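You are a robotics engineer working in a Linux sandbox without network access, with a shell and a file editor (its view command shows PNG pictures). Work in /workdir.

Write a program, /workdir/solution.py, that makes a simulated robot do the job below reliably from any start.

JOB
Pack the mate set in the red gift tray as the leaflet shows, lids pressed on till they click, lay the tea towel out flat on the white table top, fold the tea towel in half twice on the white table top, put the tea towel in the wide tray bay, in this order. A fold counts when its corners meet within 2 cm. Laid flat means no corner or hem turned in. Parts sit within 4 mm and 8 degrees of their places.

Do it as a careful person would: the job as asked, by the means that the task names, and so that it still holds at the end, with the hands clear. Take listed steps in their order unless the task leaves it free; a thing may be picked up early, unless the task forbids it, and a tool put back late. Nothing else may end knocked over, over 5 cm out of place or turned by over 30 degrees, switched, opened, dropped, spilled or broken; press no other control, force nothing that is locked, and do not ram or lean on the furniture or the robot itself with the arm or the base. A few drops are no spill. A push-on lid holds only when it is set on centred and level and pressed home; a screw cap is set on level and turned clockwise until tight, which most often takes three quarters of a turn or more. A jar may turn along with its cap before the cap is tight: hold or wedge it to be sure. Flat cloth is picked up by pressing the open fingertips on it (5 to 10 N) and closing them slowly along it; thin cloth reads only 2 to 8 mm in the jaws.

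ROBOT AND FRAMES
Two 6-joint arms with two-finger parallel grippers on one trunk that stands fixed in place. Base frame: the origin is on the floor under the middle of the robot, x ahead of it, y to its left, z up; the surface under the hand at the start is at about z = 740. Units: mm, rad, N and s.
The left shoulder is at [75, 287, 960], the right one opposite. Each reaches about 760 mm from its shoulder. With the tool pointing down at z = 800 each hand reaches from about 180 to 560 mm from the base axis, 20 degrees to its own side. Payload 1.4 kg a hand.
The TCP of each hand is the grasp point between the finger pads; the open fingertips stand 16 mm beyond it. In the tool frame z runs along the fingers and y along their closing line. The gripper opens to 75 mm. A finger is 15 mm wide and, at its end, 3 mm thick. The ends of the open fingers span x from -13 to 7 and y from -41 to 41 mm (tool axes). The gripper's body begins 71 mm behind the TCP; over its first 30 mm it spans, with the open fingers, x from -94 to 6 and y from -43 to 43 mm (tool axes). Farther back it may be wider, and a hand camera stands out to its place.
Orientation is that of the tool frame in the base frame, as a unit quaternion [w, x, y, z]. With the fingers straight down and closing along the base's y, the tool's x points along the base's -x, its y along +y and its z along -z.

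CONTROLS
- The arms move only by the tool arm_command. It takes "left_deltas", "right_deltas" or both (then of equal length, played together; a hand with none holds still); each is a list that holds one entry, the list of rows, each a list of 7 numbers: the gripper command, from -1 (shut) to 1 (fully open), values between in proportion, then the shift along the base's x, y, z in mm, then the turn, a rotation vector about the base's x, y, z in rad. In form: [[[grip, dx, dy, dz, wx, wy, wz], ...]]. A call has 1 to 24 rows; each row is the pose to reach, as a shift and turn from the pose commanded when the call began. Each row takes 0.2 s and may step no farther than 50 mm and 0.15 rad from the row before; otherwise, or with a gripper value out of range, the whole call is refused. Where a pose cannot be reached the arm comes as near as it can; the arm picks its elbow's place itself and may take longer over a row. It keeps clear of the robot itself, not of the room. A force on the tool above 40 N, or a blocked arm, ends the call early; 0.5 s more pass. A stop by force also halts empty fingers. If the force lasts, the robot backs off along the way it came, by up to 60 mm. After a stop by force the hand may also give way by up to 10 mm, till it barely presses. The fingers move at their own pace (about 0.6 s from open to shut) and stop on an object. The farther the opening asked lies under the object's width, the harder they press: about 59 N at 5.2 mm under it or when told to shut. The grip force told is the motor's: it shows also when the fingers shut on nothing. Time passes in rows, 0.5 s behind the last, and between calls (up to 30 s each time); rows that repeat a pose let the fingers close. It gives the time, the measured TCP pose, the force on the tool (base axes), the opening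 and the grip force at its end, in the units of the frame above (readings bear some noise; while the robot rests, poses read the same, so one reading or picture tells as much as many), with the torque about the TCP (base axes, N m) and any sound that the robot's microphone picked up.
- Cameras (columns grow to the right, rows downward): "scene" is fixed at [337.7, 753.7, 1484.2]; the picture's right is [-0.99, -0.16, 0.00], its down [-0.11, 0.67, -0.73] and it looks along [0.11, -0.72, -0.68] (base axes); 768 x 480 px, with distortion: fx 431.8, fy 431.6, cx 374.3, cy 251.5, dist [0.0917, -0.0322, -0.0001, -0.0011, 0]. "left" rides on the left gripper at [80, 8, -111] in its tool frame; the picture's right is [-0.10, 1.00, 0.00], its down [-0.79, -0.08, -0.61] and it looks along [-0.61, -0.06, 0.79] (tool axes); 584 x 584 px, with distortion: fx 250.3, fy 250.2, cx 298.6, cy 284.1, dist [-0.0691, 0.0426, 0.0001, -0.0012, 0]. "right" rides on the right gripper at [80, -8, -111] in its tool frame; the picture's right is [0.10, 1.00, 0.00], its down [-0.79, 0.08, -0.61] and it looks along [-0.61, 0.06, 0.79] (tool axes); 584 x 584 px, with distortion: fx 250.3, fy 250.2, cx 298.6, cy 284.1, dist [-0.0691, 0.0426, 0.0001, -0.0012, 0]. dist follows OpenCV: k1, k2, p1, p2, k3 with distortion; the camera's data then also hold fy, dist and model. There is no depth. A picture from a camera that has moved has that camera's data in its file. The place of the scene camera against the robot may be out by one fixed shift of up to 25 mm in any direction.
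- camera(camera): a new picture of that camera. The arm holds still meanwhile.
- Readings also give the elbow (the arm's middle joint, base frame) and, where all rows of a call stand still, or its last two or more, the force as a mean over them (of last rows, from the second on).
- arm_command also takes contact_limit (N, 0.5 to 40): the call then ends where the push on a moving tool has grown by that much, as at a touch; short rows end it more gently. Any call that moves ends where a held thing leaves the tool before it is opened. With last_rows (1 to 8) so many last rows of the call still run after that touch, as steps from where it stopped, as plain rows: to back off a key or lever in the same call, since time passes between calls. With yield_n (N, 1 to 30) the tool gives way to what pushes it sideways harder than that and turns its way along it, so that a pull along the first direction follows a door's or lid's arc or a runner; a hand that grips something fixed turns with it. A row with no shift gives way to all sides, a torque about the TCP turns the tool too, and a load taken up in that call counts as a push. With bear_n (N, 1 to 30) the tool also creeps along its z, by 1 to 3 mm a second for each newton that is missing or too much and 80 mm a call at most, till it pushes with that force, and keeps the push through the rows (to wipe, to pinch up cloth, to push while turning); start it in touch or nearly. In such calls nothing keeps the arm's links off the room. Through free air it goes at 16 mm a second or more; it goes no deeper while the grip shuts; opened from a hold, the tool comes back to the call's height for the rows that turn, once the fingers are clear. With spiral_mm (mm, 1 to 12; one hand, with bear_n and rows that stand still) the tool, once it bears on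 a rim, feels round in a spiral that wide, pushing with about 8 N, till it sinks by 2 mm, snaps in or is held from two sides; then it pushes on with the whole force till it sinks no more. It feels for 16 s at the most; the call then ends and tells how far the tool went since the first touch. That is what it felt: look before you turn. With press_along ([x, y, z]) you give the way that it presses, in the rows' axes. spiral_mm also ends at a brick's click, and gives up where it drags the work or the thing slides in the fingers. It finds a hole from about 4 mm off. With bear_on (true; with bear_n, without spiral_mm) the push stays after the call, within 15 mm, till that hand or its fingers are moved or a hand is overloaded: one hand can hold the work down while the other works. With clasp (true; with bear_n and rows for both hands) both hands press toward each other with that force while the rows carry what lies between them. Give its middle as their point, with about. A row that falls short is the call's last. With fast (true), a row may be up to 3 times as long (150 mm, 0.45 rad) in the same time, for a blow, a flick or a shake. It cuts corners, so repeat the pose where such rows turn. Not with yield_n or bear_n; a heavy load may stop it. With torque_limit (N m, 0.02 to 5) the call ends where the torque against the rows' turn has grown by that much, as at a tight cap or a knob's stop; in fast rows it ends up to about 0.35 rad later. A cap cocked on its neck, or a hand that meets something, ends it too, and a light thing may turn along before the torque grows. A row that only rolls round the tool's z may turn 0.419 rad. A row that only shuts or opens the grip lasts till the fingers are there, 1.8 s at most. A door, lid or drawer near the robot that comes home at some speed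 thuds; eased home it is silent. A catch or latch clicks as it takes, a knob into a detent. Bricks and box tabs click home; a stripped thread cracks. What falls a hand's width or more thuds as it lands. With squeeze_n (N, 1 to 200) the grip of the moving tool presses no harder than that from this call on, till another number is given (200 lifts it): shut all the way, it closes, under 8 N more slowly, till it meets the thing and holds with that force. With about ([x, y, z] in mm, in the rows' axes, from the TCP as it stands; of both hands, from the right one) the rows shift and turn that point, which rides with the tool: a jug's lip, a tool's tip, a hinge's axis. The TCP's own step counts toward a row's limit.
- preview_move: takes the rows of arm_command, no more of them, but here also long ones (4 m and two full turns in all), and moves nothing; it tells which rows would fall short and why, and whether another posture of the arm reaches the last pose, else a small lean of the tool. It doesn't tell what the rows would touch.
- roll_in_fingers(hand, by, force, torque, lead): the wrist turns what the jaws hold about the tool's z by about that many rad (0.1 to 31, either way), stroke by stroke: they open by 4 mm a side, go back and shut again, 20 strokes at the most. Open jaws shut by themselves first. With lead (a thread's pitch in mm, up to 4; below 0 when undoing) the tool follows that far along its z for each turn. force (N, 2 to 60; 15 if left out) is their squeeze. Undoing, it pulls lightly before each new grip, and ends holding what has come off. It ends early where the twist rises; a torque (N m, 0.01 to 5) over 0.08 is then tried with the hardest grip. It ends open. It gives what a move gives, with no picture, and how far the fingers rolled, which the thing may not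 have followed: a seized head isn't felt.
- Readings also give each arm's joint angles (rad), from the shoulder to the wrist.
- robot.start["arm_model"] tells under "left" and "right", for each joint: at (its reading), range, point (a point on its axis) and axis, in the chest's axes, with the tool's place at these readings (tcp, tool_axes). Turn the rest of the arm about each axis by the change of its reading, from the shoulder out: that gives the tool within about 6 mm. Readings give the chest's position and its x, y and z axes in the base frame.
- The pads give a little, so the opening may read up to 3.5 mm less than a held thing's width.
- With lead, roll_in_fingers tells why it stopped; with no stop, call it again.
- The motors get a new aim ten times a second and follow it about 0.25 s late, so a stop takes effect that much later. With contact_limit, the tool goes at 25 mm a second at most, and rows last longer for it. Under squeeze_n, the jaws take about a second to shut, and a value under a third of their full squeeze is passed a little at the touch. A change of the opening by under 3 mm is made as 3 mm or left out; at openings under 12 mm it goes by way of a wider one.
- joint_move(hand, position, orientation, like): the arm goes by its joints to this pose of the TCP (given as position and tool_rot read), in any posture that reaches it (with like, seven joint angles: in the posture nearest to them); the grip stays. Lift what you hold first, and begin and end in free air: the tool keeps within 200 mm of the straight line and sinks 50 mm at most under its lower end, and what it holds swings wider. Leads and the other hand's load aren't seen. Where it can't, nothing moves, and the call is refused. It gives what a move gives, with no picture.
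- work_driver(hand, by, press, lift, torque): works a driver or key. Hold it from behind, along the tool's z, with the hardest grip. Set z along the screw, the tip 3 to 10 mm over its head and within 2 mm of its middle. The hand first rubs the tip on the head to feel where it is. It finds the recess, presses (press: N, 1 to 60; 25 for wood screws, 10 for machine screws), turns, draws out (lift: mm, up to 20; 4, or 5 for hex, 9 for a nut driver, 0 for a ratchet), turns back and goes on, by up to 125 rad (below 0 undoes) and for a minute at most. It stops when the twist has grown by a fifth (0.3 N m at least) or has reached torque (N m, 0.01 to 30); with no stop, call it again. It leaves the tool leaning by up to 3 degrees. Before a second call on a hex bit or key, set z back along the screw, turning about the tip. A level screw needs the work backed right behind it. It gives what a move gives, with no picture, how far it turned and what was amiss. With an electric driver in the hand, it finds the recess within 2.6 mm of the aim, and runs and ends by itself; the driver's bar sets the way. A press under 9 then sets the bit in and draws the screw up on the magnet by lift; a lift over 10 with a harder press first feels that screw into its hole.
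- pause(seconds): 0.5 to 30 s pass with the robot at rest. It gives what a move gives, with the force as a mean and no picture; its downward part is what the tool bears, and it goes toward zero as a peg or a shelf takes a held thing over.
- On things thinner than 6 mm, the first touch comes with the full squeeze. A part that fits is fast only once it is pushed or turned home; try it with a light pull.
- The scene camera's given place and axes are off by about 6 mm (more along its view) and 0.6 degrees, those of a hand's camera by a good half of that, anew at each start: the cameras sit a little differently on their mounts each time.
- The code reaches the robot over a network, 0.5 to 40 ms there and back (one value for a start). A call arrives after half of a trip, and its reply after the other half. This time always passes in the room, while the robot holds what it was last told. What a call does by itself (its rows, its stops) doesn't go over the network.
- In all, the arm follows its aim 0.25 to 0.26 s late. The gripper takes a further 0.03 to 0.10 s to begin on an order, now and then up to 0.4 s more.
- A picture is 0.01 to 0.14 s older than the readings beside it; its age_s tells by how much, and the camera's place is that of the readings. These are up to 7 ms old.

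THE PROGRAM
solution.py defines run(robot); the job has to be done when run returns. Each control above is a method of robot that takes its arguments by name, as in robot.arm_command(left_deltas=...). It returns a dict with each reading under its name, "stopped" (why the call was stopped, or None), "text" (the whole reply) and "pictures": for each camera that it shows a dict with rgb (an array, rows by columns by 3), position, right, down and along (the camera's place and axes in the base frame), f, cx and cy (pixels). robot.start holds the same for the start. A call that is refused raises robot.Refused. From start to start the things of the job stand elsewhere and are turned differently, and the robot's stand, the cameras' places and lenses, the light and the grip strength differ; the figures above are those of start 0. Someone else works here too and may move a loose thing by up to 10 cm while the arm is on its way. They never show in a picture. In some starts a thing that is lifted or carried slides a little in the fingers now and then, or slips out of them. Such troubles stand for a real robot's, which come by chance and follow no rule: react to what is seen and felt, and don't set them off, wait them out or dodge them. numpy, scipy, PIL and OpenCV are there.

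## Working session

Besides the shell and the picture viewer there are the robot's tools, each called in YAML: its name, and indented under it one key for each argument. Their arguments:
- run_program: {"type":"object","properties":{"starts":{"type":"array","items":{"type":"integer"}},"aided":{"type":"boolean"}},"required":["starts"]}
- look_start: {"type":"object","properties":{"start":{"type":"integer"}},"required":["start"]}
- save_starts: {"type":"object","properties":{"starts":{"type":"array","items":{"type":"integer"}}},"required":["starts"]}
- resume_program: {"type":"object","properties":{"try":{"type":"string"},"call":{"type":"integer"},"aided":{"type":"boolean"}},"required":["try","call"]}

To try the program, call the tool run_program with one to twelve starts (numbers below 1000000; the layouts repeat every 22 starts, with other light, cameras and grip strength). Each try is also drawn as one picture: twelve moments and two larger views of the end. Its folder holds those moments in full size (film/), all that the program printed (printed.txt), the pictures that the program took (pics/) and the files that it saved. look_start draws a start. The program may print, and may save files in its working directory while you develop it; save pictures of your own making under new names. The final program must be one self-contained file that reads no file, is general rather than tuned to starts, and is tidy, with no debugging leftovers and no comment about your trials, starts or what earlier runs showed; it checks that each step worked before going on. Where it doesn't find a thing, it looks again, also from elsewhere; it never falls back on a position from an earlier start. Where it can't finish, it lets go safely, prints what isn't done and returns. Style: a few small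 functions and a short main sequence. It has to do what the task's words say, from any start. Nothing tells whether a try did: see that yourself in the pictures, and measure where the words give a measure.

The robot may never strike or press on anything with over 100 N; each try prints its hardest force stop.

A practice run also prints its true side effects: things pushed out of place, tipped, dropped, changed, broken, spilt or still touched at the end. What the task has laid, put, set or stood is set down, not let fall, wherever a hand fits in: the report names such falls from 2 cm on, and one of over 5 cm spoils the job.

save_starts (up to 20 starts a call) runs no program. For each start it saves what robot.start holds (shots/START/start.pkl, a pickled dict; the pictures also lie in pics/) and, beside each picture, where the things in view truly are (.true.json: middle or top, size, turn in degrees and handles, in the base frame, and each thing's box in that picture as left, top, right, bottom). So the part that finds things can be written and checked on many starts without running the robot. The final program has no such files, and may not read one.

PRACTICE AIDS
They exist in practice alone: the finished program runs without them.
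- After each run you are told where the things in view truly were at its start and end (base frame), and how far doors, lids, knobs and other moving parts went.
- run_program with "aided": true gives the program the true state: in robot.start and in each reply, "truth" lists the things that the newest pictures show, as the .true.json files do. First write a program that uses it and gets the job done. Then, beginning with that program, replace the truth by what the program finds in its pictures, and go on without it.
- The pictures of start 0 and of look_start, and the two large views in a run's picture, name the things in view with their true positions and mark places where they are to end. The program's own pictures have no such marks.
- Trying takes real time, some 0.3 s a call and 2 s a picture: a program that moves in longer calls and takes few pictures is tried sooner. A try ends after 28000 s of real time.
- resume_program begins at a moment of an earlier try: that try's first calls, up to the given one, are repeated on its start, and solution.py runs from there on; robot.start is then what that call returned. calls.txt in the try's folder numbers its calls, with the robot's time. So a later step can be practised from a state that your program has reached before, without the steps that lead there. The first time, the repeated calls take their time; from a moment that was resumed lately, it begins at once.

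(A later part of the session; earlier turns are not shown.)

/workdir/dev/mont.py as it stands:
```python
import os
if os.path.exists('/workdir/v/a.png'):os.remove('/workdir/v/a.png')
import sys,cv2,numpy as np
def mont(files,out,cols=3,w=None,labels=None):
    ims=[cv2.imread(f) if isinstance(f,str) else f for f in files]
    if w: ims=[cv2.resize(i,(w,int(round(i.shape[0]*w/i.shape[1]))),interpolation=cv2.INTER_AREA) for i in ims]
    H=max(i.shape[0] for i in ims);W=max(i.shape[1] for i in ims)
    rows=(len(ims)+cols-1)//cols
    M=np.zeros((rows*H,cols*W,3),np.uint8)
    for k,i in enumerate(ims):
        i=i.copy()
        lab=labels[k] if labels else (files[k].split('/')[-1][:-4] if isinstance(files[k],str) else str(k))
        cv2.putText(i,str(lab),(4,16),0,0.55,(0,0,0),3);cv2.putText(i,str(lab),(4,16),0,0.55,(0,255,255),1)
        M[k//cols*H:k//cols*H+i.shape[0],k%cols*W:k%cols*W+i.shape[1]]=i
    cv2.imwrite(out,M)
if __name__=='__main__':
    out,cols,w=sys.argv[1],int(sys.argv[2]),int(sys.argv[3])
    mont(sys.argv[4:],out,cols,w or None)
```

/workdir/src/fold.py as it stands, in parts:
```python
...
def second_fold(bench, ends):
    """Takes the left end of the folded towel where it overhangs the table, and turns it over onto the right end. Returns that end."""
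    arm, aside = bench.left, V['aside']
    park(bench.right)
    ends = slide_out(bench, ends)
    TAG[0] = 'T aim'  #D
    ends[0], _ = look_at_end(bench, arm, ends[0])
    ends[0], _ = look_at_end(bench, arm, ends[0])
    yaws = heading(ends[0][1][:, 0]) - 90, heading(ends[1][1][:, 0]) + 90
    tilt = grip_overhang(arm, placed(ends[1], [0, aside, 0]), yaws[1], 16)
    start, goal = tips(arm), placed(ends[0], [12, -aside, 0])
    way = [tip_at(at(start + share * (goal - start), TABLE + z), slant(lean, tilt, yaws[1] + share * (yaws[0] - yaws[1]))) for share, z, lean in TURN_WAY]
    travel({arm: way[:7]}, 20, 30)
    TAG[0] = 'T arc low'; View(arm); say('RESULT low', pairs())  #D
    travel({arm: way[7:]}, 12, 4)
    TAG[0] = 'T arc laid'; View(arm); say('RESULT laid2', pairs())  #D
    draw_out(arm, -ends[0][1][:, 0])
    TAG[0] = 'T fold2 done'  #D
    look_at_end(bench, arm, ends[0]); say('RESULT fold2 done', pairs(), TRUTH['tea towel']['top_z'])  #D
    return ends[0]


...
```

View /workdir/v/a.png

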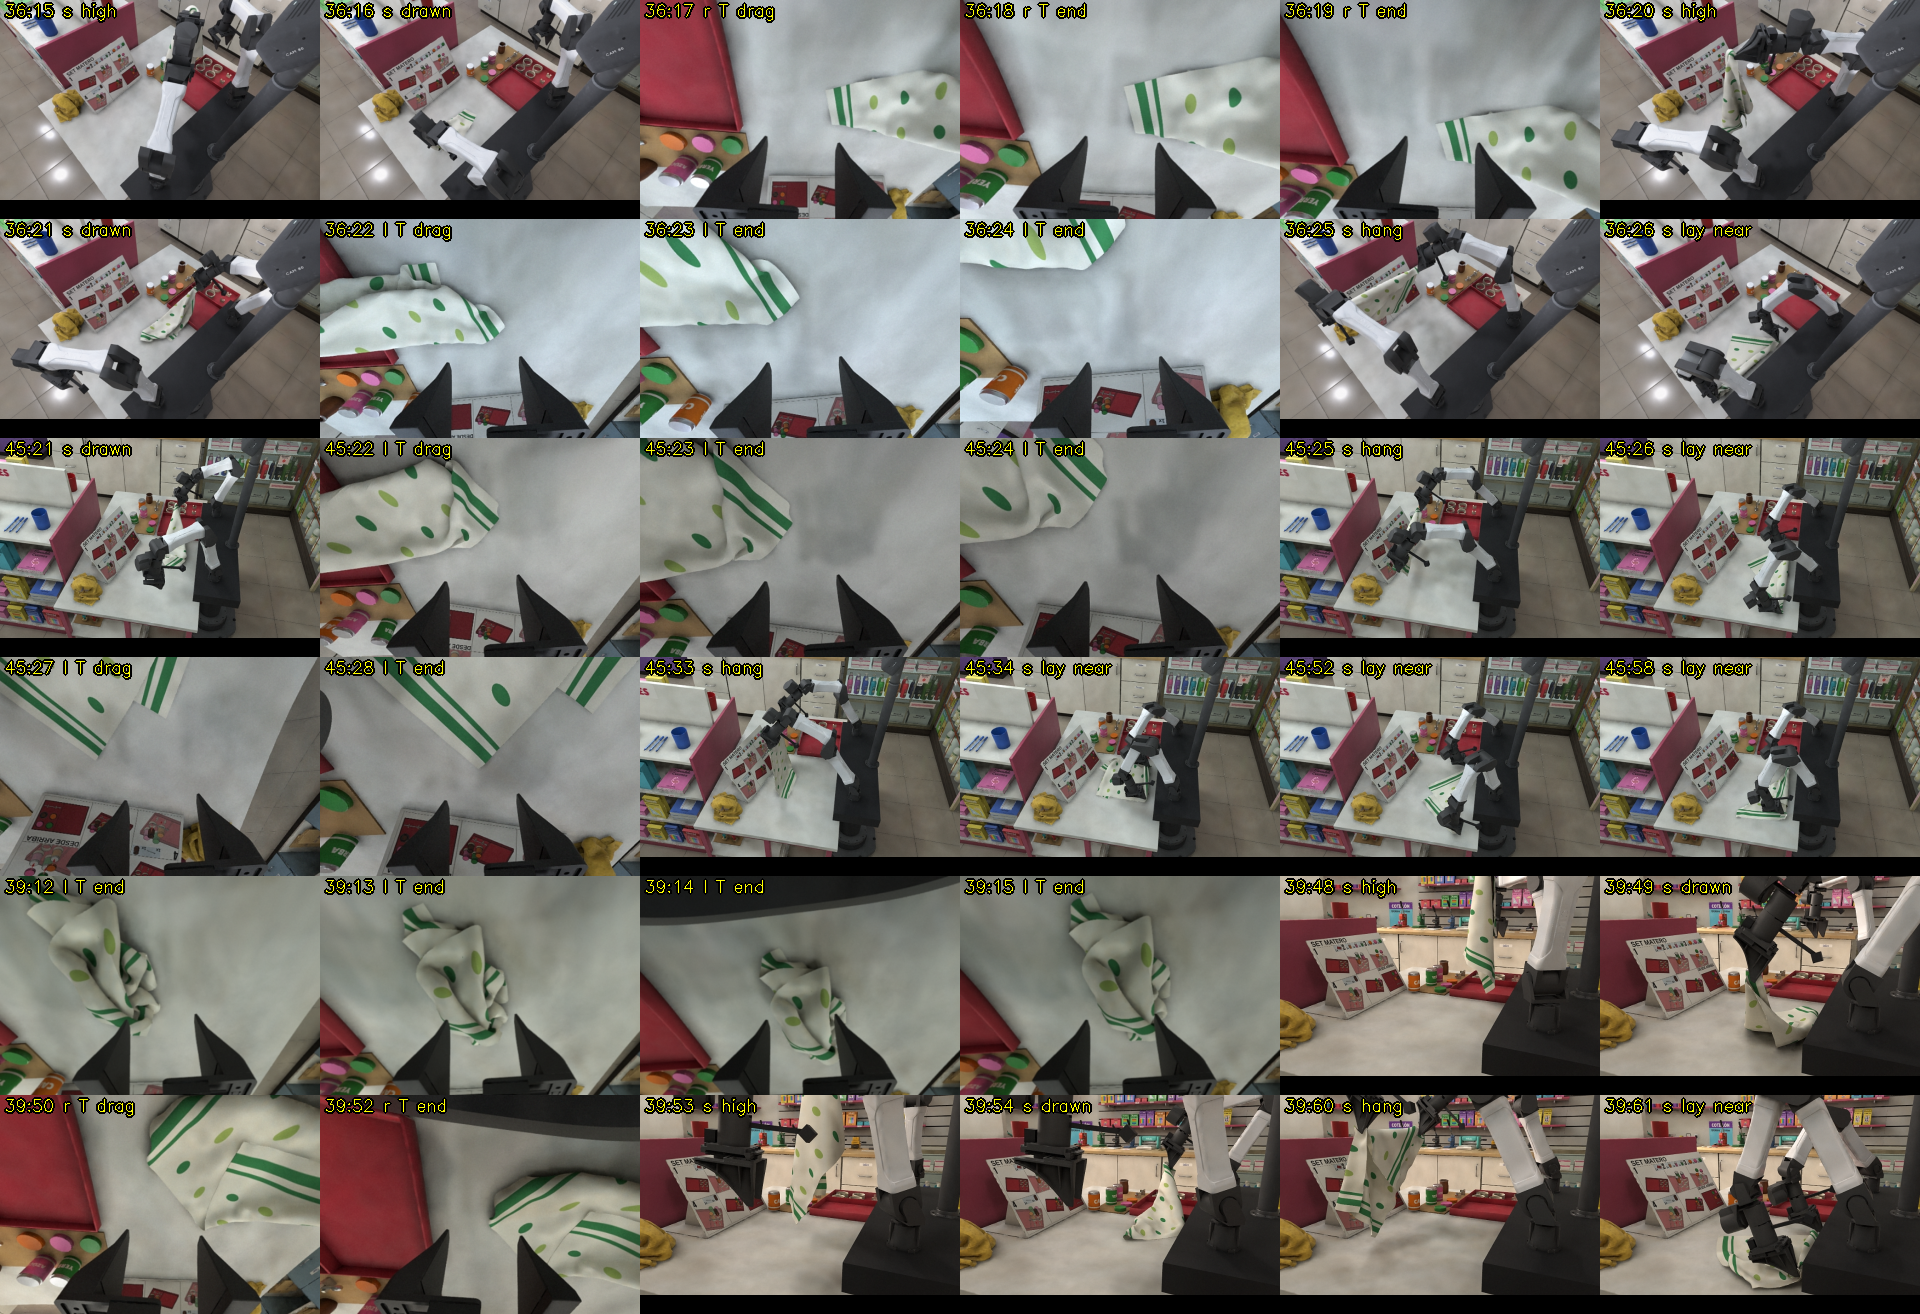

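```bash
cd /workdir; for d in runs/04[6789]_start*; do a=$(grep -E '^RESULT edge' $d/log.txt | tail -1 | sed -E 's/.*way -?[0-9]+ //; s/ 32:.*//'); b=$(grep -E '^RESULT fold2 done' $d/log.txt | tail -1 | sed 's/RESULT fold2 done//'); l=$(grep -E '^RESULT laid ' $d/log.txt | tail -1 | cut -d' ' -f3-5); h=$(grep -E '^RESULT hems' $d/log.txt | tail -1 | cut -d' ' -f3-); [ -n "$l" ] && echo "${d:5:3}_${d##*start} $h | $l | $a | $b"; done; ls dev/ear.pkl; cat dev/q4.out
```

```text
047_26  | 380 03:[12,-34,0] 12:[29,31,0] | 03:[22,6,-3] 12:[38,11,2] | 
047_32  | 393 03:[11,-13,16] 12:[39,37,-8] | 03:[17,1,-8] 12:[43,9,5] |  03:[18,-13,0] 12:[46,6,4] 32:[24,9,7] max 47 774.0
047_39  | 398 03:[51,-31,1] 12:[47,12,0] | 03:[52,-6,-18] 12:[73,14,5] |  03:[-72,-245,16] 12:[76,15,4] 32:[128,175,2] max 256 777.0
047_5  | 379 03:[19,-25,7] 12:[31,30,-5] | 03:[22,4,-6] 12:[35,6,-2] | 
047_50  | 394 03:[71,-33,24] 12:[21,23,0] | 03:[77,-4,5] 12:[25,-3,2] |  03:[-42,-213,5] 12:[28,-2,3] 32:[58,211,1] max 219 777.0
047_56  | 413 03:[37,-10,2] 12:[46,28,0] | 03:[45,-3,1] 12:[47,1,0] |  03:[44,-9,-6] 12:[48,0,1] 32:[-8,3,8] max 57 781.0
047_60  | 395 03:[34,-41,16] 12:[18,14,0] | 03:[52,-19,5] 12:[22,-2,1] |  03:[46,-2,1] 12:[21,-3,0] 32:[-32,40,12] max 69 775.0
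047_66  | 375 03:[39,-45,-9] 12:[20,27,0] | 03:[40,-3,0] 12:[23,-1,0] |  03:[-81,-204,11] 12:[23,-1,1] 32:[77,233,0] max 245 773.0
047_72  | 377 03:[59,-56,-2] 12:[17,19,0] | 03:[64,0,5] 12:[28,-2,2] | 
048_24 [457, 446] [454, 460] | 392 03:[-13,-18,12] 12:[3,40,2] | 03:[-6,-10,5] 12:[7,15,5] |  03:[-10,-19,7] 12:[6,12,5] 32:[-42,36,6] max 59 772.0
048_28 [457, 426] [461, 445] | 389 03:[-12,-32,12] 12:[-12,26,2] | 03:[-8,2,9] 12:[-13,-1,4] |  03:[-5,-2,-3] 12:[-13,-1,5] 32:[-2,22,6] max 26 766.0
048_29 [478, 416] [468, 445] | 377 03:[29,-53,0] 12:[3,14,7] | 03:[37,-11,7] 12:[2,-7,10] |  03:[36,7,-6] 12:[2,-7,10] 32:[-26,3,8] max 37 775.0
048_30 [458, 445] [463, 461] | 381 03:[-7,-34,4] 12:[-4,25,2] | 03:[-3,-5,3] 12:[-4,-3,1] |  03:[-6,-1,-2] 12:[-3,-3,1] 32:[-20,2,5] max 26 770.0
048_31 [464, 417] [449, 428] | 377 03:[6,19,-8] 12:[-18,-44,6] | 03:[-3,-8,2] 12:[-12,-3,15] |  03:[-2,-8,2] 12:[3,-2,-8] 32:[4,-12,-9] max 21 762.0
048_32 [450, 446] [456, 470] | 395 03:[2,-30,13] 12:[0,28,2] | 03:[8,-4,3] 12:[-3,-2,4] |  03:[-25,5,-12] 12:[-3,-2,5] 32:[-7,17,15] max 39 765.0
048_33 [444, 440] [445, 451] | 376 03:[-11,-32,2] 12:[4,35,1] | 03:[-6,8,1] 12:[5,11,3] |  03:[-18,-16,-4] 12:[5,11,2] 32:[-27,9,4] max 53 769.0
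048_34 [451, 440] [451, 456] | 400 03:[-6,-13,7] 12:[1,29,2] | 03:[-5,-2,14] 12:[0,-1,4] |  03:[-3,-4,-5] 12:[0,-1,2] 32:[1,11,8] max 14 757.0
048_35 [442, 430] [445, 446] | 379 03:[-3,-35,-4] 12:[-1,32,2] | 03:[-2,0,2] 12:[0,0,3] |  03:[-1,-2,-2] 12:[0,0,2] 32:[0,3,6] max 7 756.0
049_38 [459, 431] [459, 451] | 389 03:[-5,-31,13] 12:[-2,26,2] | 03:[3,-13,3] 12:[-1,1,2] |  03:[4,-3,-2] 12:[0,1,2] 32:[0,10,6] max 12 757.0
049_40 [456, 453] [451, 469] | 397 03:[-11,-20,16] 12:[-3,35,2] | 03:[-7,3,1] 12:[-2,4,4] |  03:[-4,-10,-3] 12:[-2,4,5] 32:[0,19,11] max 22 763.0
049_41 [449, 410] [460, 412] | 384 03:[8,-46,18] 12:[-19,12,4] | 03:[23,-16,16] 12:[-21,-22,0] |  03:[25,14,2] 12:[-21,-21,0] 32:[-25,-51,0] max 57 769.0
049_42 [439, None] [436, 472] | 424 03:[-2,-30,-2] 12:[15,6,-21] | 03:[-9,-30,-10] 12:[17,6,-8] |  03:[-9,-29,-8] 12:[13,-3,6] 32:[3,23,-13] max 34 775.0
049_43 [435, 402] [441, 419] | 383 03:[10,-36,-4] 12:[-6,27,2] | 03:[4,-6,0] 12:[-7,-2,3] |  03:[-30,177,26] 12:[-5,-2,3] 32:[-8,19,4] max 203 778.0
049_44 [450, 442] [454, 453] | 395 03:[-3,-23,12] 12:[-5,35,2] | 03:[2,2,6] 12:[-3,2,2] |  03:[1,-7,-3] 12:[-4,2,2] 32:[-4,12,8] max 15 760.0
049_46 [448, None] [450, 446] | 398 03:[-1,-23,4] 12:[-2,32,2] | 03:[-1,-15,13] 12:[0,9,5] |  03:[71,-58,3] 12:[0,8,6] 32:[-68,82,4] max 107 765.0
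dev/ear.pkl
823
```

```bash
cd /workdir; cat src/vision.py; cat dev/c1.py; sed -n 1,60p src/pack.py
```

```text
# ---------------------------------------------------------------- pictures

FINGER_INSIDE = np.array([[-6.0, 0, 15.7], [-31, 0, -19.3]])
FINGER_OUTSIDE = np.array([[6.0, 3.4, 11.9], [6, 7.4, -10.6], [6, 17.8, -35.2]])


def finger_edges(side, opening):
    """The inner and the outer edge of a finger as the camera sees them, in the tool's frame."""
    return [(edge + [0, opening / 2, 0]) * [1, side, 1] for edge in (FINGER_INSIDE, FINGER_OUTSIDE)]


class View:
    """A picture of a hand's camera. The table is about 1 in `rgb`; r, g and b are the logarithms."""

    def __init__(self, arm):
        reply = arm.robot.camera(camera=arm.name)
        picture = reply["pictures"][arm.name]
        point, frame = joined(camera_pose(picture), undone(arm.mount))
        arm.q = inverse(point - arm.foot, frame)
        keep(reply, arm.name, arm)  #D
        self.arm, self.q, self.eye, self.hand = arm, arm.q, arm.eye(), arm.pose()
        self.lens = np.array([[picture["f"], 0, picture["cx"]], [0, picture["fy"], picture["cy"]], [0, 0, 1]])
        self.distortion = np.array(picture["dist"], float)
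        self.rgb = cv2.GaussianBlur(np.array(picture["rgb"], np.float32), (0, 0), 0.8) / np.float32(arm.white)
        self.r, self.g, self.b = np.moveaxis(np.log(self.rgb + 0.02), 2, 0)
        self.free = self.beside_hand()

    def beside_hand(self):
        """Mask of the pixels that the hand does not cover."""
        covered = np.zeros(self.r.shape, np.uint8)
        for side in (1, -1):
            inside, outside = finger_edges(side, self.arm.opening)
            root = [outside[-1] + (outside[-1] - outside[-2]) * 1.2, inside[-1] + [0, 0, -20]]
            shape = self.project(placed(self.hand, np.vstack([inside[::-1], outside, root])))
            cv2.fillPoly(covered, [np.int32(shape)], 1)
        covered = cv2.dilate(covered, np.ones((7, 7)))
        covered[366:, 90:500] = covered[430:] = 1
        return np.pad(1 - covered[3:-3, 3:-3], 3)

    def project(self, points):
        local = placed(undone(self.eye), points)
        flat = local[..., :2] / np.maximum(local[..., 2:], 1.0)
        square = np.minimum((flat ** 2).sum(-1, keepdims=True), 4)
        k1, k2, p1, p2, _ = self.distortion
        bent = flat * (1 + k1 * square + k2 * square ** 2 + 2 * (flat @ [[p2], [p1]])) + square * [p2, p1]
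        return bent * self.lens.diagonal()[:2] + self.lens[:2, 2]

    def ground(self, pixels, z=TABLE):
        """The points at height z that these pixels show."""
        flat = cv2.undistortPoints(np.array(pixels, float).reshape(-1, 1, 2), self.lens, self.distortion)[:, 0]
        rays = np.c_[flat, np.ones(len(flat))] @ self.eye[1].T
        return self.eye[0] + rays * (z - self.eye[0][2]) / np.minimum(rays[:, 2:], -0.05)

    def tint(self, weights):
        return weights[0] * self.r + weights[1] * self.g + weights[2] * self.b

    def hide(self, points):
        """Leaves out the part of the picture that the hull of these points covers."""
        ahead = points[placed(undone(self.eye), points)[:, 2] > 15]
        if len(ahead):
            cv2.fillConvexPoly(self.free, cv2.convexHull(np.int32(self.project(ahead))), 0)

    def shows(self, points):
        return sample(self.free, self.project(points), 0) > 0


def sample(layer, pixels, order=1):
    return map_coordinates(layer, [pixels[..., 1], pixels[..., 0]], order=order)


def ramp(value, low, high):
    return np.clip((value - low) / (high - low), 0, 1)


def line(start, end, count):
    return np.linspace(start, end, count, dtype=float)


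def circle(centre, radius, start=0, end=350, count=36):
    angles = np.radians(np.linspace(start, end, count))
    return centre + radius * np.c_[np.cos(angles), np.sin(angles), 0 * angles]


def find_edge(view, points, layer, reach):
    """Looks across a curve for the step at which the layer rises toward the curve's left."""
    pixels = view.project(points)
    normals = unit(np.gradient(pixels, axis=0)[:, ::-1] * [1, -1])
    offsets = np.arange(-reach - 1.5, reach + 1.51, 0.5)
    across = pixels[:, None] + normals[:, None] * offsets[:, None]
    values, free = sample(layer, across), sample(view.free, across, 0)
    colours = np.dstack([sample(view.rgb[..., channel], across) for channel in range(3)])
    rise = (values[:, 4:] - values[:, :-4]) * free[:, 4:] * free[:, :-4]
    change = length(colours[:, 4:] - colours[:, :-4])
    near = np.abs(np.arange(rise.shape[1]) - rise.argmax(1)[:, None]) <= 2
    best, each = (change * near)[:, 1:-1].argmax(1) + 1, np.arange(len(points))
    before, peak, after = (change[each, best + k] for k in (-1, 0, 1))
    offset = offsets[best + 2] + np.clip((after - before) / (4 * (2 * peak - before - after) + 1e-9), -0.25, 0.25)
    good = (rise[each, best] > 0.1) & (free[each, best - 1] * free[each, best + 5] > 0) & view.shows(points)
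    return pixels + normals * offset[:, None], normals * good[:, None]


def fit(views, outline, guess, spread, reaches=(8, 4, 2)):
    """Moves a thing's pose until its outline lies on the edges in the pictures.

    `outline(view, eye)` gives curves in the thing's own frame, each with the layer to look in.
    `spread` tells how far the pose may be from the guess: three shifts in mm and three turns in degrees.
    Returns the pose and the share of the outline that was found."""
    def pose_for(x):
        return joined(guess, ((x * spread)[:3], turn(np.radians(x * spread)[3:])))

    def misses(x):
        pose = pose_for(x)
        return np.concatenate([((view.project(placed(pose, points)) - pixels) * normals).sum(1)
                               for view, points, pixels, normals in found] + [2 * x])

    x = np.zeros(6)
    for reach in reaches:
        pose, found = pose_for(x), []
        for view in views:
            curves = outline(view, placed(undone(pose), view.eye[0]))
            edges = [(points, *find_edge(view, placed(pose, points), layer, reach)) for points, layer in curves]
            found.append((view, *map(np.vstack, zip(*edges))))
        x = least_squares(misses, x, loss="soft_l1", f_scale=max(0.4, reach / 8), max_nfev=12).x
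    hit = np.concatenate([normals.any(1) for *_, normals in found]) & (np.abs(misses(x)[:-6]) < 1.2)
    shown = sum(view.shows(placed(pose, points)).sum() for view, points, *_ in found)
    FITS.append((found, hit))  #D
    return pose_for(x), hit.sum() / max(shown, min(len(hit) * 0.6, 100))


def largest_patch(mask):
    count, labels, stats, _ = cv2.connectedComponentsWithStats(np.uint8(mask), connectivity=4)
    return labels == 1 + stats[1:, 4].argmax() if count > 1 else labels > 0


def pixels_of(mask):
    return np.argwhere(mask)[:, ::-1]
from off import *
import re,os
S=load('core','vision','tray')
np.set_printoptions(precision=2)
def frame(run):
    t=open(glob.glob(f'/workdir/runs/{run}')[0]+'/log.txt').read();m=re.search(r'^cal \[([^\]]*)\]',t,re.M)
    if not m:return frame(max(r for r in map(os.path.basename,glob.glob('/workdir/runs/*_'+run.split('_')[1])) if r<run))
    return np.array(m.group(1).split(),float)
N={'green yerba tin':('tin','green'),'pink sugar tin':('tin','pink'),'orange coffee tin':('tin','orange'),'wooden mate cup':('cup','cup'),'green tin lid':('lid','green'),'pink tin lid':('lid','pink'),'orange tin lid':('lid','orange')}
def data(run):
    L=log(run);est=frame(run);t0=next(th(e,'red gift tray') for e in L if th(e,'red gift tray'))['centre']
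    for e in L:e['d']=est-S.at(t0,740)
    return L
if __name__=='__main__':
  C={};im=np.full((600,900,3),255,np.uint8)
  for s in(0,3,7,12):
    for e in data(f'008_start{s}')[8:]:
        if not e['tag'].startswith(('survey','hover','near','up','done')):continue
        v=replay(S,e)
        for t in e['truth']:
            if t['name'] in N and t['tilt']<12:
                c=t['centre']+e['d'];u=S.unit(S.at(v.eye[0]-c,0));k=N[t['name']]
                P=c+np.array([u*27+[0,0,z] for z in(-15,15,20)]) if k[0]!='lid' else S.circle(c+[0,0,8],12,count=6)
                if v.shows(P).all():
                    uv=v.project(P);C.setdefault(k,[]).append([np.median(S.sample(l,uv)) for l in(v.r-v.g,v.g-v.b,v.r)])
            if t['name']=='mate set board':
                P=np.array([t['centre']+e['d']+[-72,y,-12] for y in(-190,-30,60,130)])
                if v.shows(P).all():C.setdefault(('board',),[]).append([np.median(S.sample(l,v.project(P))) for l in(v.r-v.g,v.g-v.b,v.r)])
        sub=(v.free>0)&(np.random.rand(584,584)<.004)
        for a,b,c in zip((v.r-v.g)[sub],(v.g-v.b)[sub],v.raw[sub]):cv2.circle(im,(int(450+a*250),int(430-b*200)),1,tuple(int(x) for x in c[::-1]),-1)
  for k,c in C.items():print(k,len(c),np.percentile(c,[8,50,92],axis=0).T.round(2).tolist())
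  for a in np.arange(-1.5,2.1,.5):cv2.line(im,(int(450+a*250),0),(int(450+a*250),600),(200,200,200));cv2.line(im,(0,int(430-a*200)),(900,int(430-a*200)),(200,200,200))
  cv2.imwrite('../v/a.png',im)


# ---------------------------------------------------------------- packing the set

PARTS = [(kind, colour) for kind in ("tin", "lid") for colour in ("green", "pink", "orange")] + [("cup", "cup")]
PAD = np.array([-3.0, 0.0, 10.0])
GRIP_HEIGHTS = {"tin": 56, "cup": 47, "lid": 11}
SEAT_HEIGHTS = {"tin": TRAY_FLOOR, "cup": TRAY_FLOOR, "lid": TRAY_FLOOR + 78}
STRAW_SEAT = np.array([-90.0, -122.6, 29.0]), about(2, np.pi / 2)
STRAW_GRIP = np.array([-3.0, 0, 8]), np.diag([1.0, -1, -1])
SURVEY_LOOKS = [(130, 90, 230, -10, 32), (130, -100, 230, 10, 32), (90, 0, 290, 0, 25), (150, 190, 230, -20, 35),
                (150, -200, 230, 20, 35), (-40, -20, 280, 0, 8)]


class Bench:
    """What is known about the tray and the parts of the set."""

    def __init__(self, arm, tray):
        self.arm, self.tray, self.poses, self.packed = arm, tray, {}, []

    def tops(self, *left_out):
        return np.reshape([placed(pose, HEIGHTS[key[0]] * UP) for key, pose in self.poses.items() if key not in left_out], (-1, 3))

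    def seat(self, key, tray=None):
        return joined(tray or self.tray, (at(RINGS[key[1]], SEAT_HEIGHTS[key[0]]), np.eye(3)))

    def look_for(self, view, keys):
        """Notes where these parts are now, as far as the picture shows them. Returns those that it shows."""
        seen = {key: spot(view, *key, *((self.poses[key][0], 130) if key in self.poses else (self.tray[0] + [200, 0, 0], 380)))
                for key in keys}
        say('look_for', {k: p and p[0] for k, p in seen.items()})  #D
        seen = {key: pose for key, pose in seen.items() if pose}
        self.poses.update(seen)
        return list(seen)

    def survey(self, keys):
        """Looks from one place after another until these parts are found."""
        for key in keys:
            self.poses.pop(key, None)
        for *offset, yaw, tilt in SURVEY_LOOKS:
            if missing := [key for key in keys if key not in self.poses]:
                self.look_for(look_from(self.arm, placed(self.tray, offset), yaw, tilt), missing)

    def tray_in(self, view):
        """The tray's pose as this picture shows it; looks from higher up if the tray has been moved."""
        for key, pose in self.poses.items():
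            view.hide(placed(pose, np.vstack([circle(z * UP, RADIUS + 2.5) for z in (20 * (key in self.packed), HEIGHTS[key[0]] + 2)])))
        pose, share = max((fit([view], tray_outline, self.tray, [8, 8, 3, 1, 1, 2], reaches) for reaches in ((10, 5, 3, 2), (24, 12, 6, 3, 2))),
                          key=lambda found: found[1])
        say('tray_in', pose[0], np.degrees(turn_vector(pose[1])), round(share, 2))  #D
        if share < 0.4:
            return None
        self.place_tray(pose)
        return pose

    def place_tray(self, pose):
        self.tray = at(pose[0], TABLE), about(2, np.radians(heading(pose[1][:, 0])))
        self.poses.update({key: self.seat(key) for key in self.packed})

    def find_tray_again(self):
```

```bash
cd /workdir; for d in runs/048_start{24,28,30,32,33,34,35} runs/049_start{38,40,42,43,44,46}; do echo "== ${d:5}" $(grep -E '^RESULT variant' $d/log.txt | cut -c16-); grep -E '^PIC .* T (aim|held|arc low|arc laid|fold2 done)' $d/log.txt | head -6 | tail -5| sed -E 's/PIC [0-9]+ left T //; s/, /,/g'; done; grep -n "goal\b\|TURN_WAY =" src/fold_v7.py | head
```

```text
== 048_start24 {'lays': 2, 'cheat': True, 'turn': 'A', 'side': 'K', 'inset': 21}
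aim [[466,565,745],[451,114,746],[444,99,741],[472,575,740]] 0.51 759.0
held [[463,574,746],[451,113,746],[444,100,741],[467,576,739]] 0.51 769.0
arc low [[404,119,756],[451,115,746],[445,102,741],[413,138,751]] 0.26 815.0
arc laid [[392,115,748],[451,114,746],[445,102,741],[404,138,744]] 0.26 771.0
fold2 done [[393,119,754],[451,114,746],[445,102,741],[403,138,747]] 0.26 772.0
== 048_start28 {'lays': 2, 'cheat': True, 'turn': 'B', 'side': 'N', 'inset': 21}
aim [[430,588,741],[428,111,745],[441,112,741],[438,586,732]] 0.51 754.0
held [[429,587,753],[428,111,745],[441,112,741],[435,589,748]] 0.51 773.0
arc low [[423,146,768],[428,111,745],[441,111,741],[424,151,768]] 0.28 814.0
arc laid [[434,131,745],[428,110,745],[441,111,741],[439,132,747]] 0.26 772.0
fold2 done [[434,131,744],[428,110,746],[441,111,741],[439,133,747]] 0.26 766.0
== 048_start30 {'lays': 2, 'cheat': True, 'turn': 'A', 'side': 'K', 'inset': 15}
aim [[474,528,746],[458,56,742],[462,59,741],[477,533,743]] 0.51 751.0
held [[475,524,762],[458,56,742],[461,59,741],[475,531,755]] 0.5 772.0
arc low [[438,67,783],[458,56,742],[461,59,741],[442,69,785]] 0.26 822.0
arc laid [[436,59,744],[458,56,743],[462,59,741],[441,62,745]] 0.26 771.0
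fold2 done [[435,60,744],[458,56,742],[461,59,741],[441,61,746]] 0.26 770.0
== 048_start32 {'lays': 2, 'cheat': True, 'turn': 'C', 'side': 'K', 'inset': 15}
aim [[492,530,736],[449,61,745],[452,63,741],[484,534,733]] 0.51 756.0
held [[491,531,757],[449,61,745],[452,63,741],[485,532,759]] 0.5 773.0
arc low [[417,93,753],[449,61,745],[452,63,741],[413,98,765]] 0.27 810.0
arc laid [[420,85,744],[449,61,746],[452,63,741],[444,80,756]] 0.26 771.0
fold2 done [[420,85,744],[449,61,746],[452,63,741],[445,80,756]] 0.26 765.0
== 048_start33 {'lays': 2, 'cheat': True, 'turn': 'A', 'side': 'N', 'inset': 15}
aim [[455,639,739],[458,164,744],[453,153,741],[461,631,738]] 0.52 759.0
held [[449,644,751],[459,171,743],[454,160,741],[456,639,742]] 0.51 772.0
arc low [[426,160,771],[459,171,743],[454,160,741],[428,171,762]] 0.26 820.0
arc laid [[408,154,743],[459,171,744],[454,160,741],[426,169,746]] 0.26 771.0
fold2 done [[409,153,741],[459,171,743],[454,160,741],[427,169,745]] 0.26 769.0
== 048_start34 {'lays': 2, 'cheat': True, 'turn': 'B', 'side': 'N', 'inset': 15}
aim [[450,530,753],[432,57,745],[432,58,741],[455,532,739]] 0.51 753.0
held [[452,521,770],[432,57,745],[432,58,741],[454,529,761]] 0.5 775.0
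arc low [[423,90,786],[432,57,745],[432,58,741],[428,97,790]] 0.27 812.0
arc laid [[426,63,748],[432,57,745],[432,58,741],[429,68,755]] 0.26 770.0
fold2 done [[430,65,744],[432,57,743],[432,58,741],[433,69,749]] 0.26 757.0
== 048_start35 {'lays': 2, 'cheat': True, 'turn': 'C', 'side': 'N', 'inset': 15}
aim [[446,534,740],[431,59,744],[431,59,741],[448,534,738]] 0.51 750.0
held [[445,534,761],[430,64,744],[431,63,741],[446,536,759]] 0.51 773.0
arc low [[427,91,794],[430,64,744],[431,63,741],[428,95,793]] 0.26 816.0
arc laid [[429,64,756],[430,63,745],[431,63,741],[430,67,757]] 0.26 771.0
fold2 done [[429,64,745],[430,63,743],[430,63,741],[430,66,747]] 0.26 756.0
== 049_start38 {'lays': 3, 'cheat': True, 'aside': 0, 'side': 'crease', 'heap': True}
aim [[460,524,742],[454,63,743],[455,62,741],[457,537,739]] 0.51 755.0
held [[457,533,750],[454,64,743],[455,62,741],[455,537,751]] 0.51 772.0
arc low [[446,89,774],[454,63,743],[455,62,741],[438,94,778]] 0.27 812.0
arc laid [[458,69,754],[454,63,743],[455,62,741],[450,71,756]] 0.26 775.0
fold2 done [[459,69,745],[455,63,743],[455,62,741],[455,72,747]] 0.26 757.0
== 049_start40 {'lays': 3, 'cheat': True, 'aside': 0, 'side': 'hems', 'heap': True}
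aim [[465,524,742],[442,52,745],[444,48,741],[472,521,741]] 0.52 752.0
held [[459,528,748],[442,52,745],[444,48,741],[464,523,740]] 0.51 770.0
arc low [[432,86,780],[442,52,745],[444,48,741],[432,93,775]] 0.28 809.0
arc laid [[442,61,756],[442,52,746],[444,48,741],[443,67,753]] 0.27 772.0
fold2 done [[440,57,749],[442,52,746],[444,48,741],[444,67,752]] 0.27 763.0
== 049_start42 {'lays': 3, 'cheat': True, 'aside': 0, 'side': 'crease', 'heap': False}
aim [[443,63,741],[488,533,740],[471,527,748],[452,93,751]] 0.5 759.0
held [[444,66,741],[483,537,755],[469,528,763],[453,96,751]] 0.5 772.0
arc low [[444,66,741],[460,90,782],[449,94,783],[453,95,751]] 0.26 811.0
arc laid [[444,66,741],[466,68,763],[452,71,760],[454,94,748]] 0.25 775.0
fold2 done [[444,66,741],[463,69,768],[450,72,762],[453,95,749]] 0.25 775.0
== 049_start43 {'lays': 3, 'cheat': True, 'aside': 18, 'side': 'crease', 'heap': True}
aim [[426,534,743],[415,62,744],[422,64,741],[422,540,743]] 0.49 765.0
held [[428,528,763],[415,62,744],[422,64,741],[422,532,769]] 0.49 774.0
arc low [[385,287,772],[415,62,744],[422,64,741],[402,107,784]] 0.27 810.0
arc laid [[384,254,773],[416,62,744],[422,64,741],[406,77,746]] 0.25 777.0
fold2 done [[384,260,771],[417,62,744],[422,64,741],[414,83,745]] 0.26 778.0
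== 049_start44 {'lays': 3, 'cheat': True, 'aside': 0, 'side': 'hems', 'heap': True}
aim [[456,527,746],[430,55,743],[433,53,741],[454,525,740]] 0.51 749.0
held [[458,523,763],[429,55,743],[433,53,741],[453,524,753]] 0.5 775.0
arc low [[421,75,772],[429,55,743],[433,53,741],[418,86,777]] 0.26 812.0
arc laid [[431,58,751],[429,55,743],[433,53,741],[426,64,751]] 0.26 774.0
fold2 done [[430,58,746],[429,55,743],[433,53,741],[429,65,749]] 0.26 760.0
== 049_start46 {'lays': 3, 'cheat': True, 'aside': 0, 'side': 'crease', 'heap': True}
aim [[456,568,743],[434,119,746],[434,110,741],[457,583,730]] 0.51 755.0
held [[455,568,753],[434,119,746],[434,110,741],[454,586,753]] 0.5 775.0
arc low [[431,154,778],[434,119,746],[434,110,741],[362,220,777]] 0.27 815.0
arc laid [[437,135,755],[434,119,746],[434,110,741],[362,193,752]] 0.26 772.0
fold2 done [[437,134,748],[434,118,747],[434,110,741],[366,192,745]] 0.26 765.0
144:    start, goal = tips(arm), placed(ends[0], [20, 0, 0])
145:    way = [tip_at(at(start + share * (goal - start), TABLE + z), slant(lean, tilt, yaws[1] + share * (yaws[0] - yaws[1]))) for share, z, lean in TURNS[V['turn']]]
182:    goal = bay + [0, 52 - 117 + (0 if long else 20), 0]
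185:    sweep({arm: [at(goal + [0, 20, 0], TABLE + 60), at(goal, TABLE + 35), at(goal, TABLE + 22)]}, {arm: frame}, 15, 5)
```

```bash
cd /workdir/dev; cat q4.py; cat off.py; cat ed.py
```

```text
"""collects corner detections from overview pictures with truth"""
from c1 import *
S=load('core','vision','tray','towel','hands')
out=[]
for run in sorted(map(os.path.basename,glob.glob('/workdir/runs/04[78]_*')+glob.glob('/workdir/runs/03[6-9]_*'))):
    try:L=data(run)
    except Exception as ex:continue
    for i,e in enumerate(L):
        if e['tag']!='T overview' or not th(e,'tea towel') or th(e,'tea towel')['lies_open']<.85:continue
        S.FITS.clear();S.SCORE.clear();v=replay(S,e);c=np.array(th(e,'tea towel')['own_corners'])+e['d']
        for pose in S.corners_in(v):
            k=S.length((c-pose[0])[:,:2]).argmin()
            # true inset of the corner, from the other three
            o=[(k+1)%4,(k+2)%4,(k+3)%4];ideal=c[o[0]]+c[o[2]]-c[o[1]]
            x,y=np.meshgrid(np.arange(-40,70.),np.arange(-40,70.),indexing='ij');P=S.placed(pose,np.dstack([x,y,0*x]));uv=v.project(P)
            out.append(dict(run=run,i=i,k=int(k),off=S.placed(S.undone(pose),c[k]),inset=(c[k]-ideal)@pose[1],z=c[k][2]-741,dist=S.length(pose[0]-v.eye[0]),hem=S.hem_shows(v,pose),
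              rgb=np.float32(np.dstack([S.sample(v.rgb[...,j],uv) for j in range(3)])),free=S.sample(v.free,uv,0)))
pickle.dump(out,open('ear.pkl','wb'));print(len(out))
"""offline harness: load src parts, rebuild Views from logs"""
import sys,pickle,cv2,glob,types,numpy as np
from mont import mont
np.set_printoptions(precision=1,suppress=True,linewidth=200)
def load(*parts):
    m=types.ModuleType('S');m.FITS=[];m.SCORE=[0,0];m.keep=m.note=lambda *a,**k:None;m.say=lambda *a:None
    for p in parts:exec(compile(open(f'/workdir/src/{p}.py').read(),p+'.py','exec'),m.__dict__)
    return m
class Rob:
    def __init__(s,start):s.start=start;s.pic=None
    def camera(s,camera):return dict(pictures={camera:s.pic})
def start(n):return pickle.load(open(f'/workdir/shots/{n}/start.pkl','rb'))
def view(S,arm,pic):
    arm.robot.pic=pic;return S.View(arm)
def log(run):
    L=pickle.load(open(glob.glob(f'/workdir/runs/{run}')[0]+'/log.pkl','rb'))
    for e in L:
        if e['pic']['rgb'].ndim<3:e['pic']['rgb']=cv2.imdecode(e['pic']['rgb'],1)
    return L
def replay(S,e):
    del S.FITS[:-3];arm=S.Arm.__new__(S.Arm);arm.__dict__.update(e['arm']);arm.robot=Rob(None);v=view(S,arm,e['pic']);v.raw=e['pic']['rgb'];return v
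def canvas(v,sc=2,gamma=.75):
    im=getattr(v,'raw',v.rgb*190);im=(np.clip(im/255.,0,1)**gamma*255).astype(np.uint8)
    return cv2.resize(im[...,::-1],None,fx=sc,fy=sc,interpolation=cv2.INTER_CUBIC)
def dots(im,uv,sc=2,col=(0,255,255),r=1):
    for u in (np.reshape(uv,(-1,2))+.5)*sc-.5:
        if abs(u).max()<5000:cv2.circle(im,(int(u[0]*16),int(u[1]*16)),int(16*r),col,-1,cv2.LINE_AA,4)
    return im
def drawfit(S,v,pose,sc=2,im=None,k=-1):
    im=canvas(v,sc) if im is None else im;found,hit=S.FITS[k];i=0
    for w,P,px,n in found:
        h=hit[i:i+len(P)];i+=len(P)
        if w is v:uv=v.project(S.placed(pose,P));dots(im,uv[h],sc,(0,255,0));dots(im,uv[~h],sc,(255,0,255))
    return im
def crop(im,uv,r,sc=2):
    u,w=(np.array(uv)*sc).astype(int);r=int(r*sc);return cv2.getRectSubPix(im,(2*r,2*r),(float(u),float(w)))
def th(e,n):return next((t for t in e['truth'] or [] if t['name']==n),None)
import re,os
os.chdir('/workdir/src')
def sub(path, old, new, n=1):
    s=open(path).read(); assert s.count(old)>=1,(path,old[:60]); open(path,'w').write(s.replace(old,new) if n==0 else s.replace(old,new,n))
def fn(path, name, new):
    s=open(path).read(); m=re.search(rf'^def {name}\(.*?\n(?=\n\n\S|\Z)', s, re.S|re.M); assert m,name
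    open(path,'w').write(s[:m.start()]+new.lstrip('\n')+s[m.end()+(0 if new else 2):])
```

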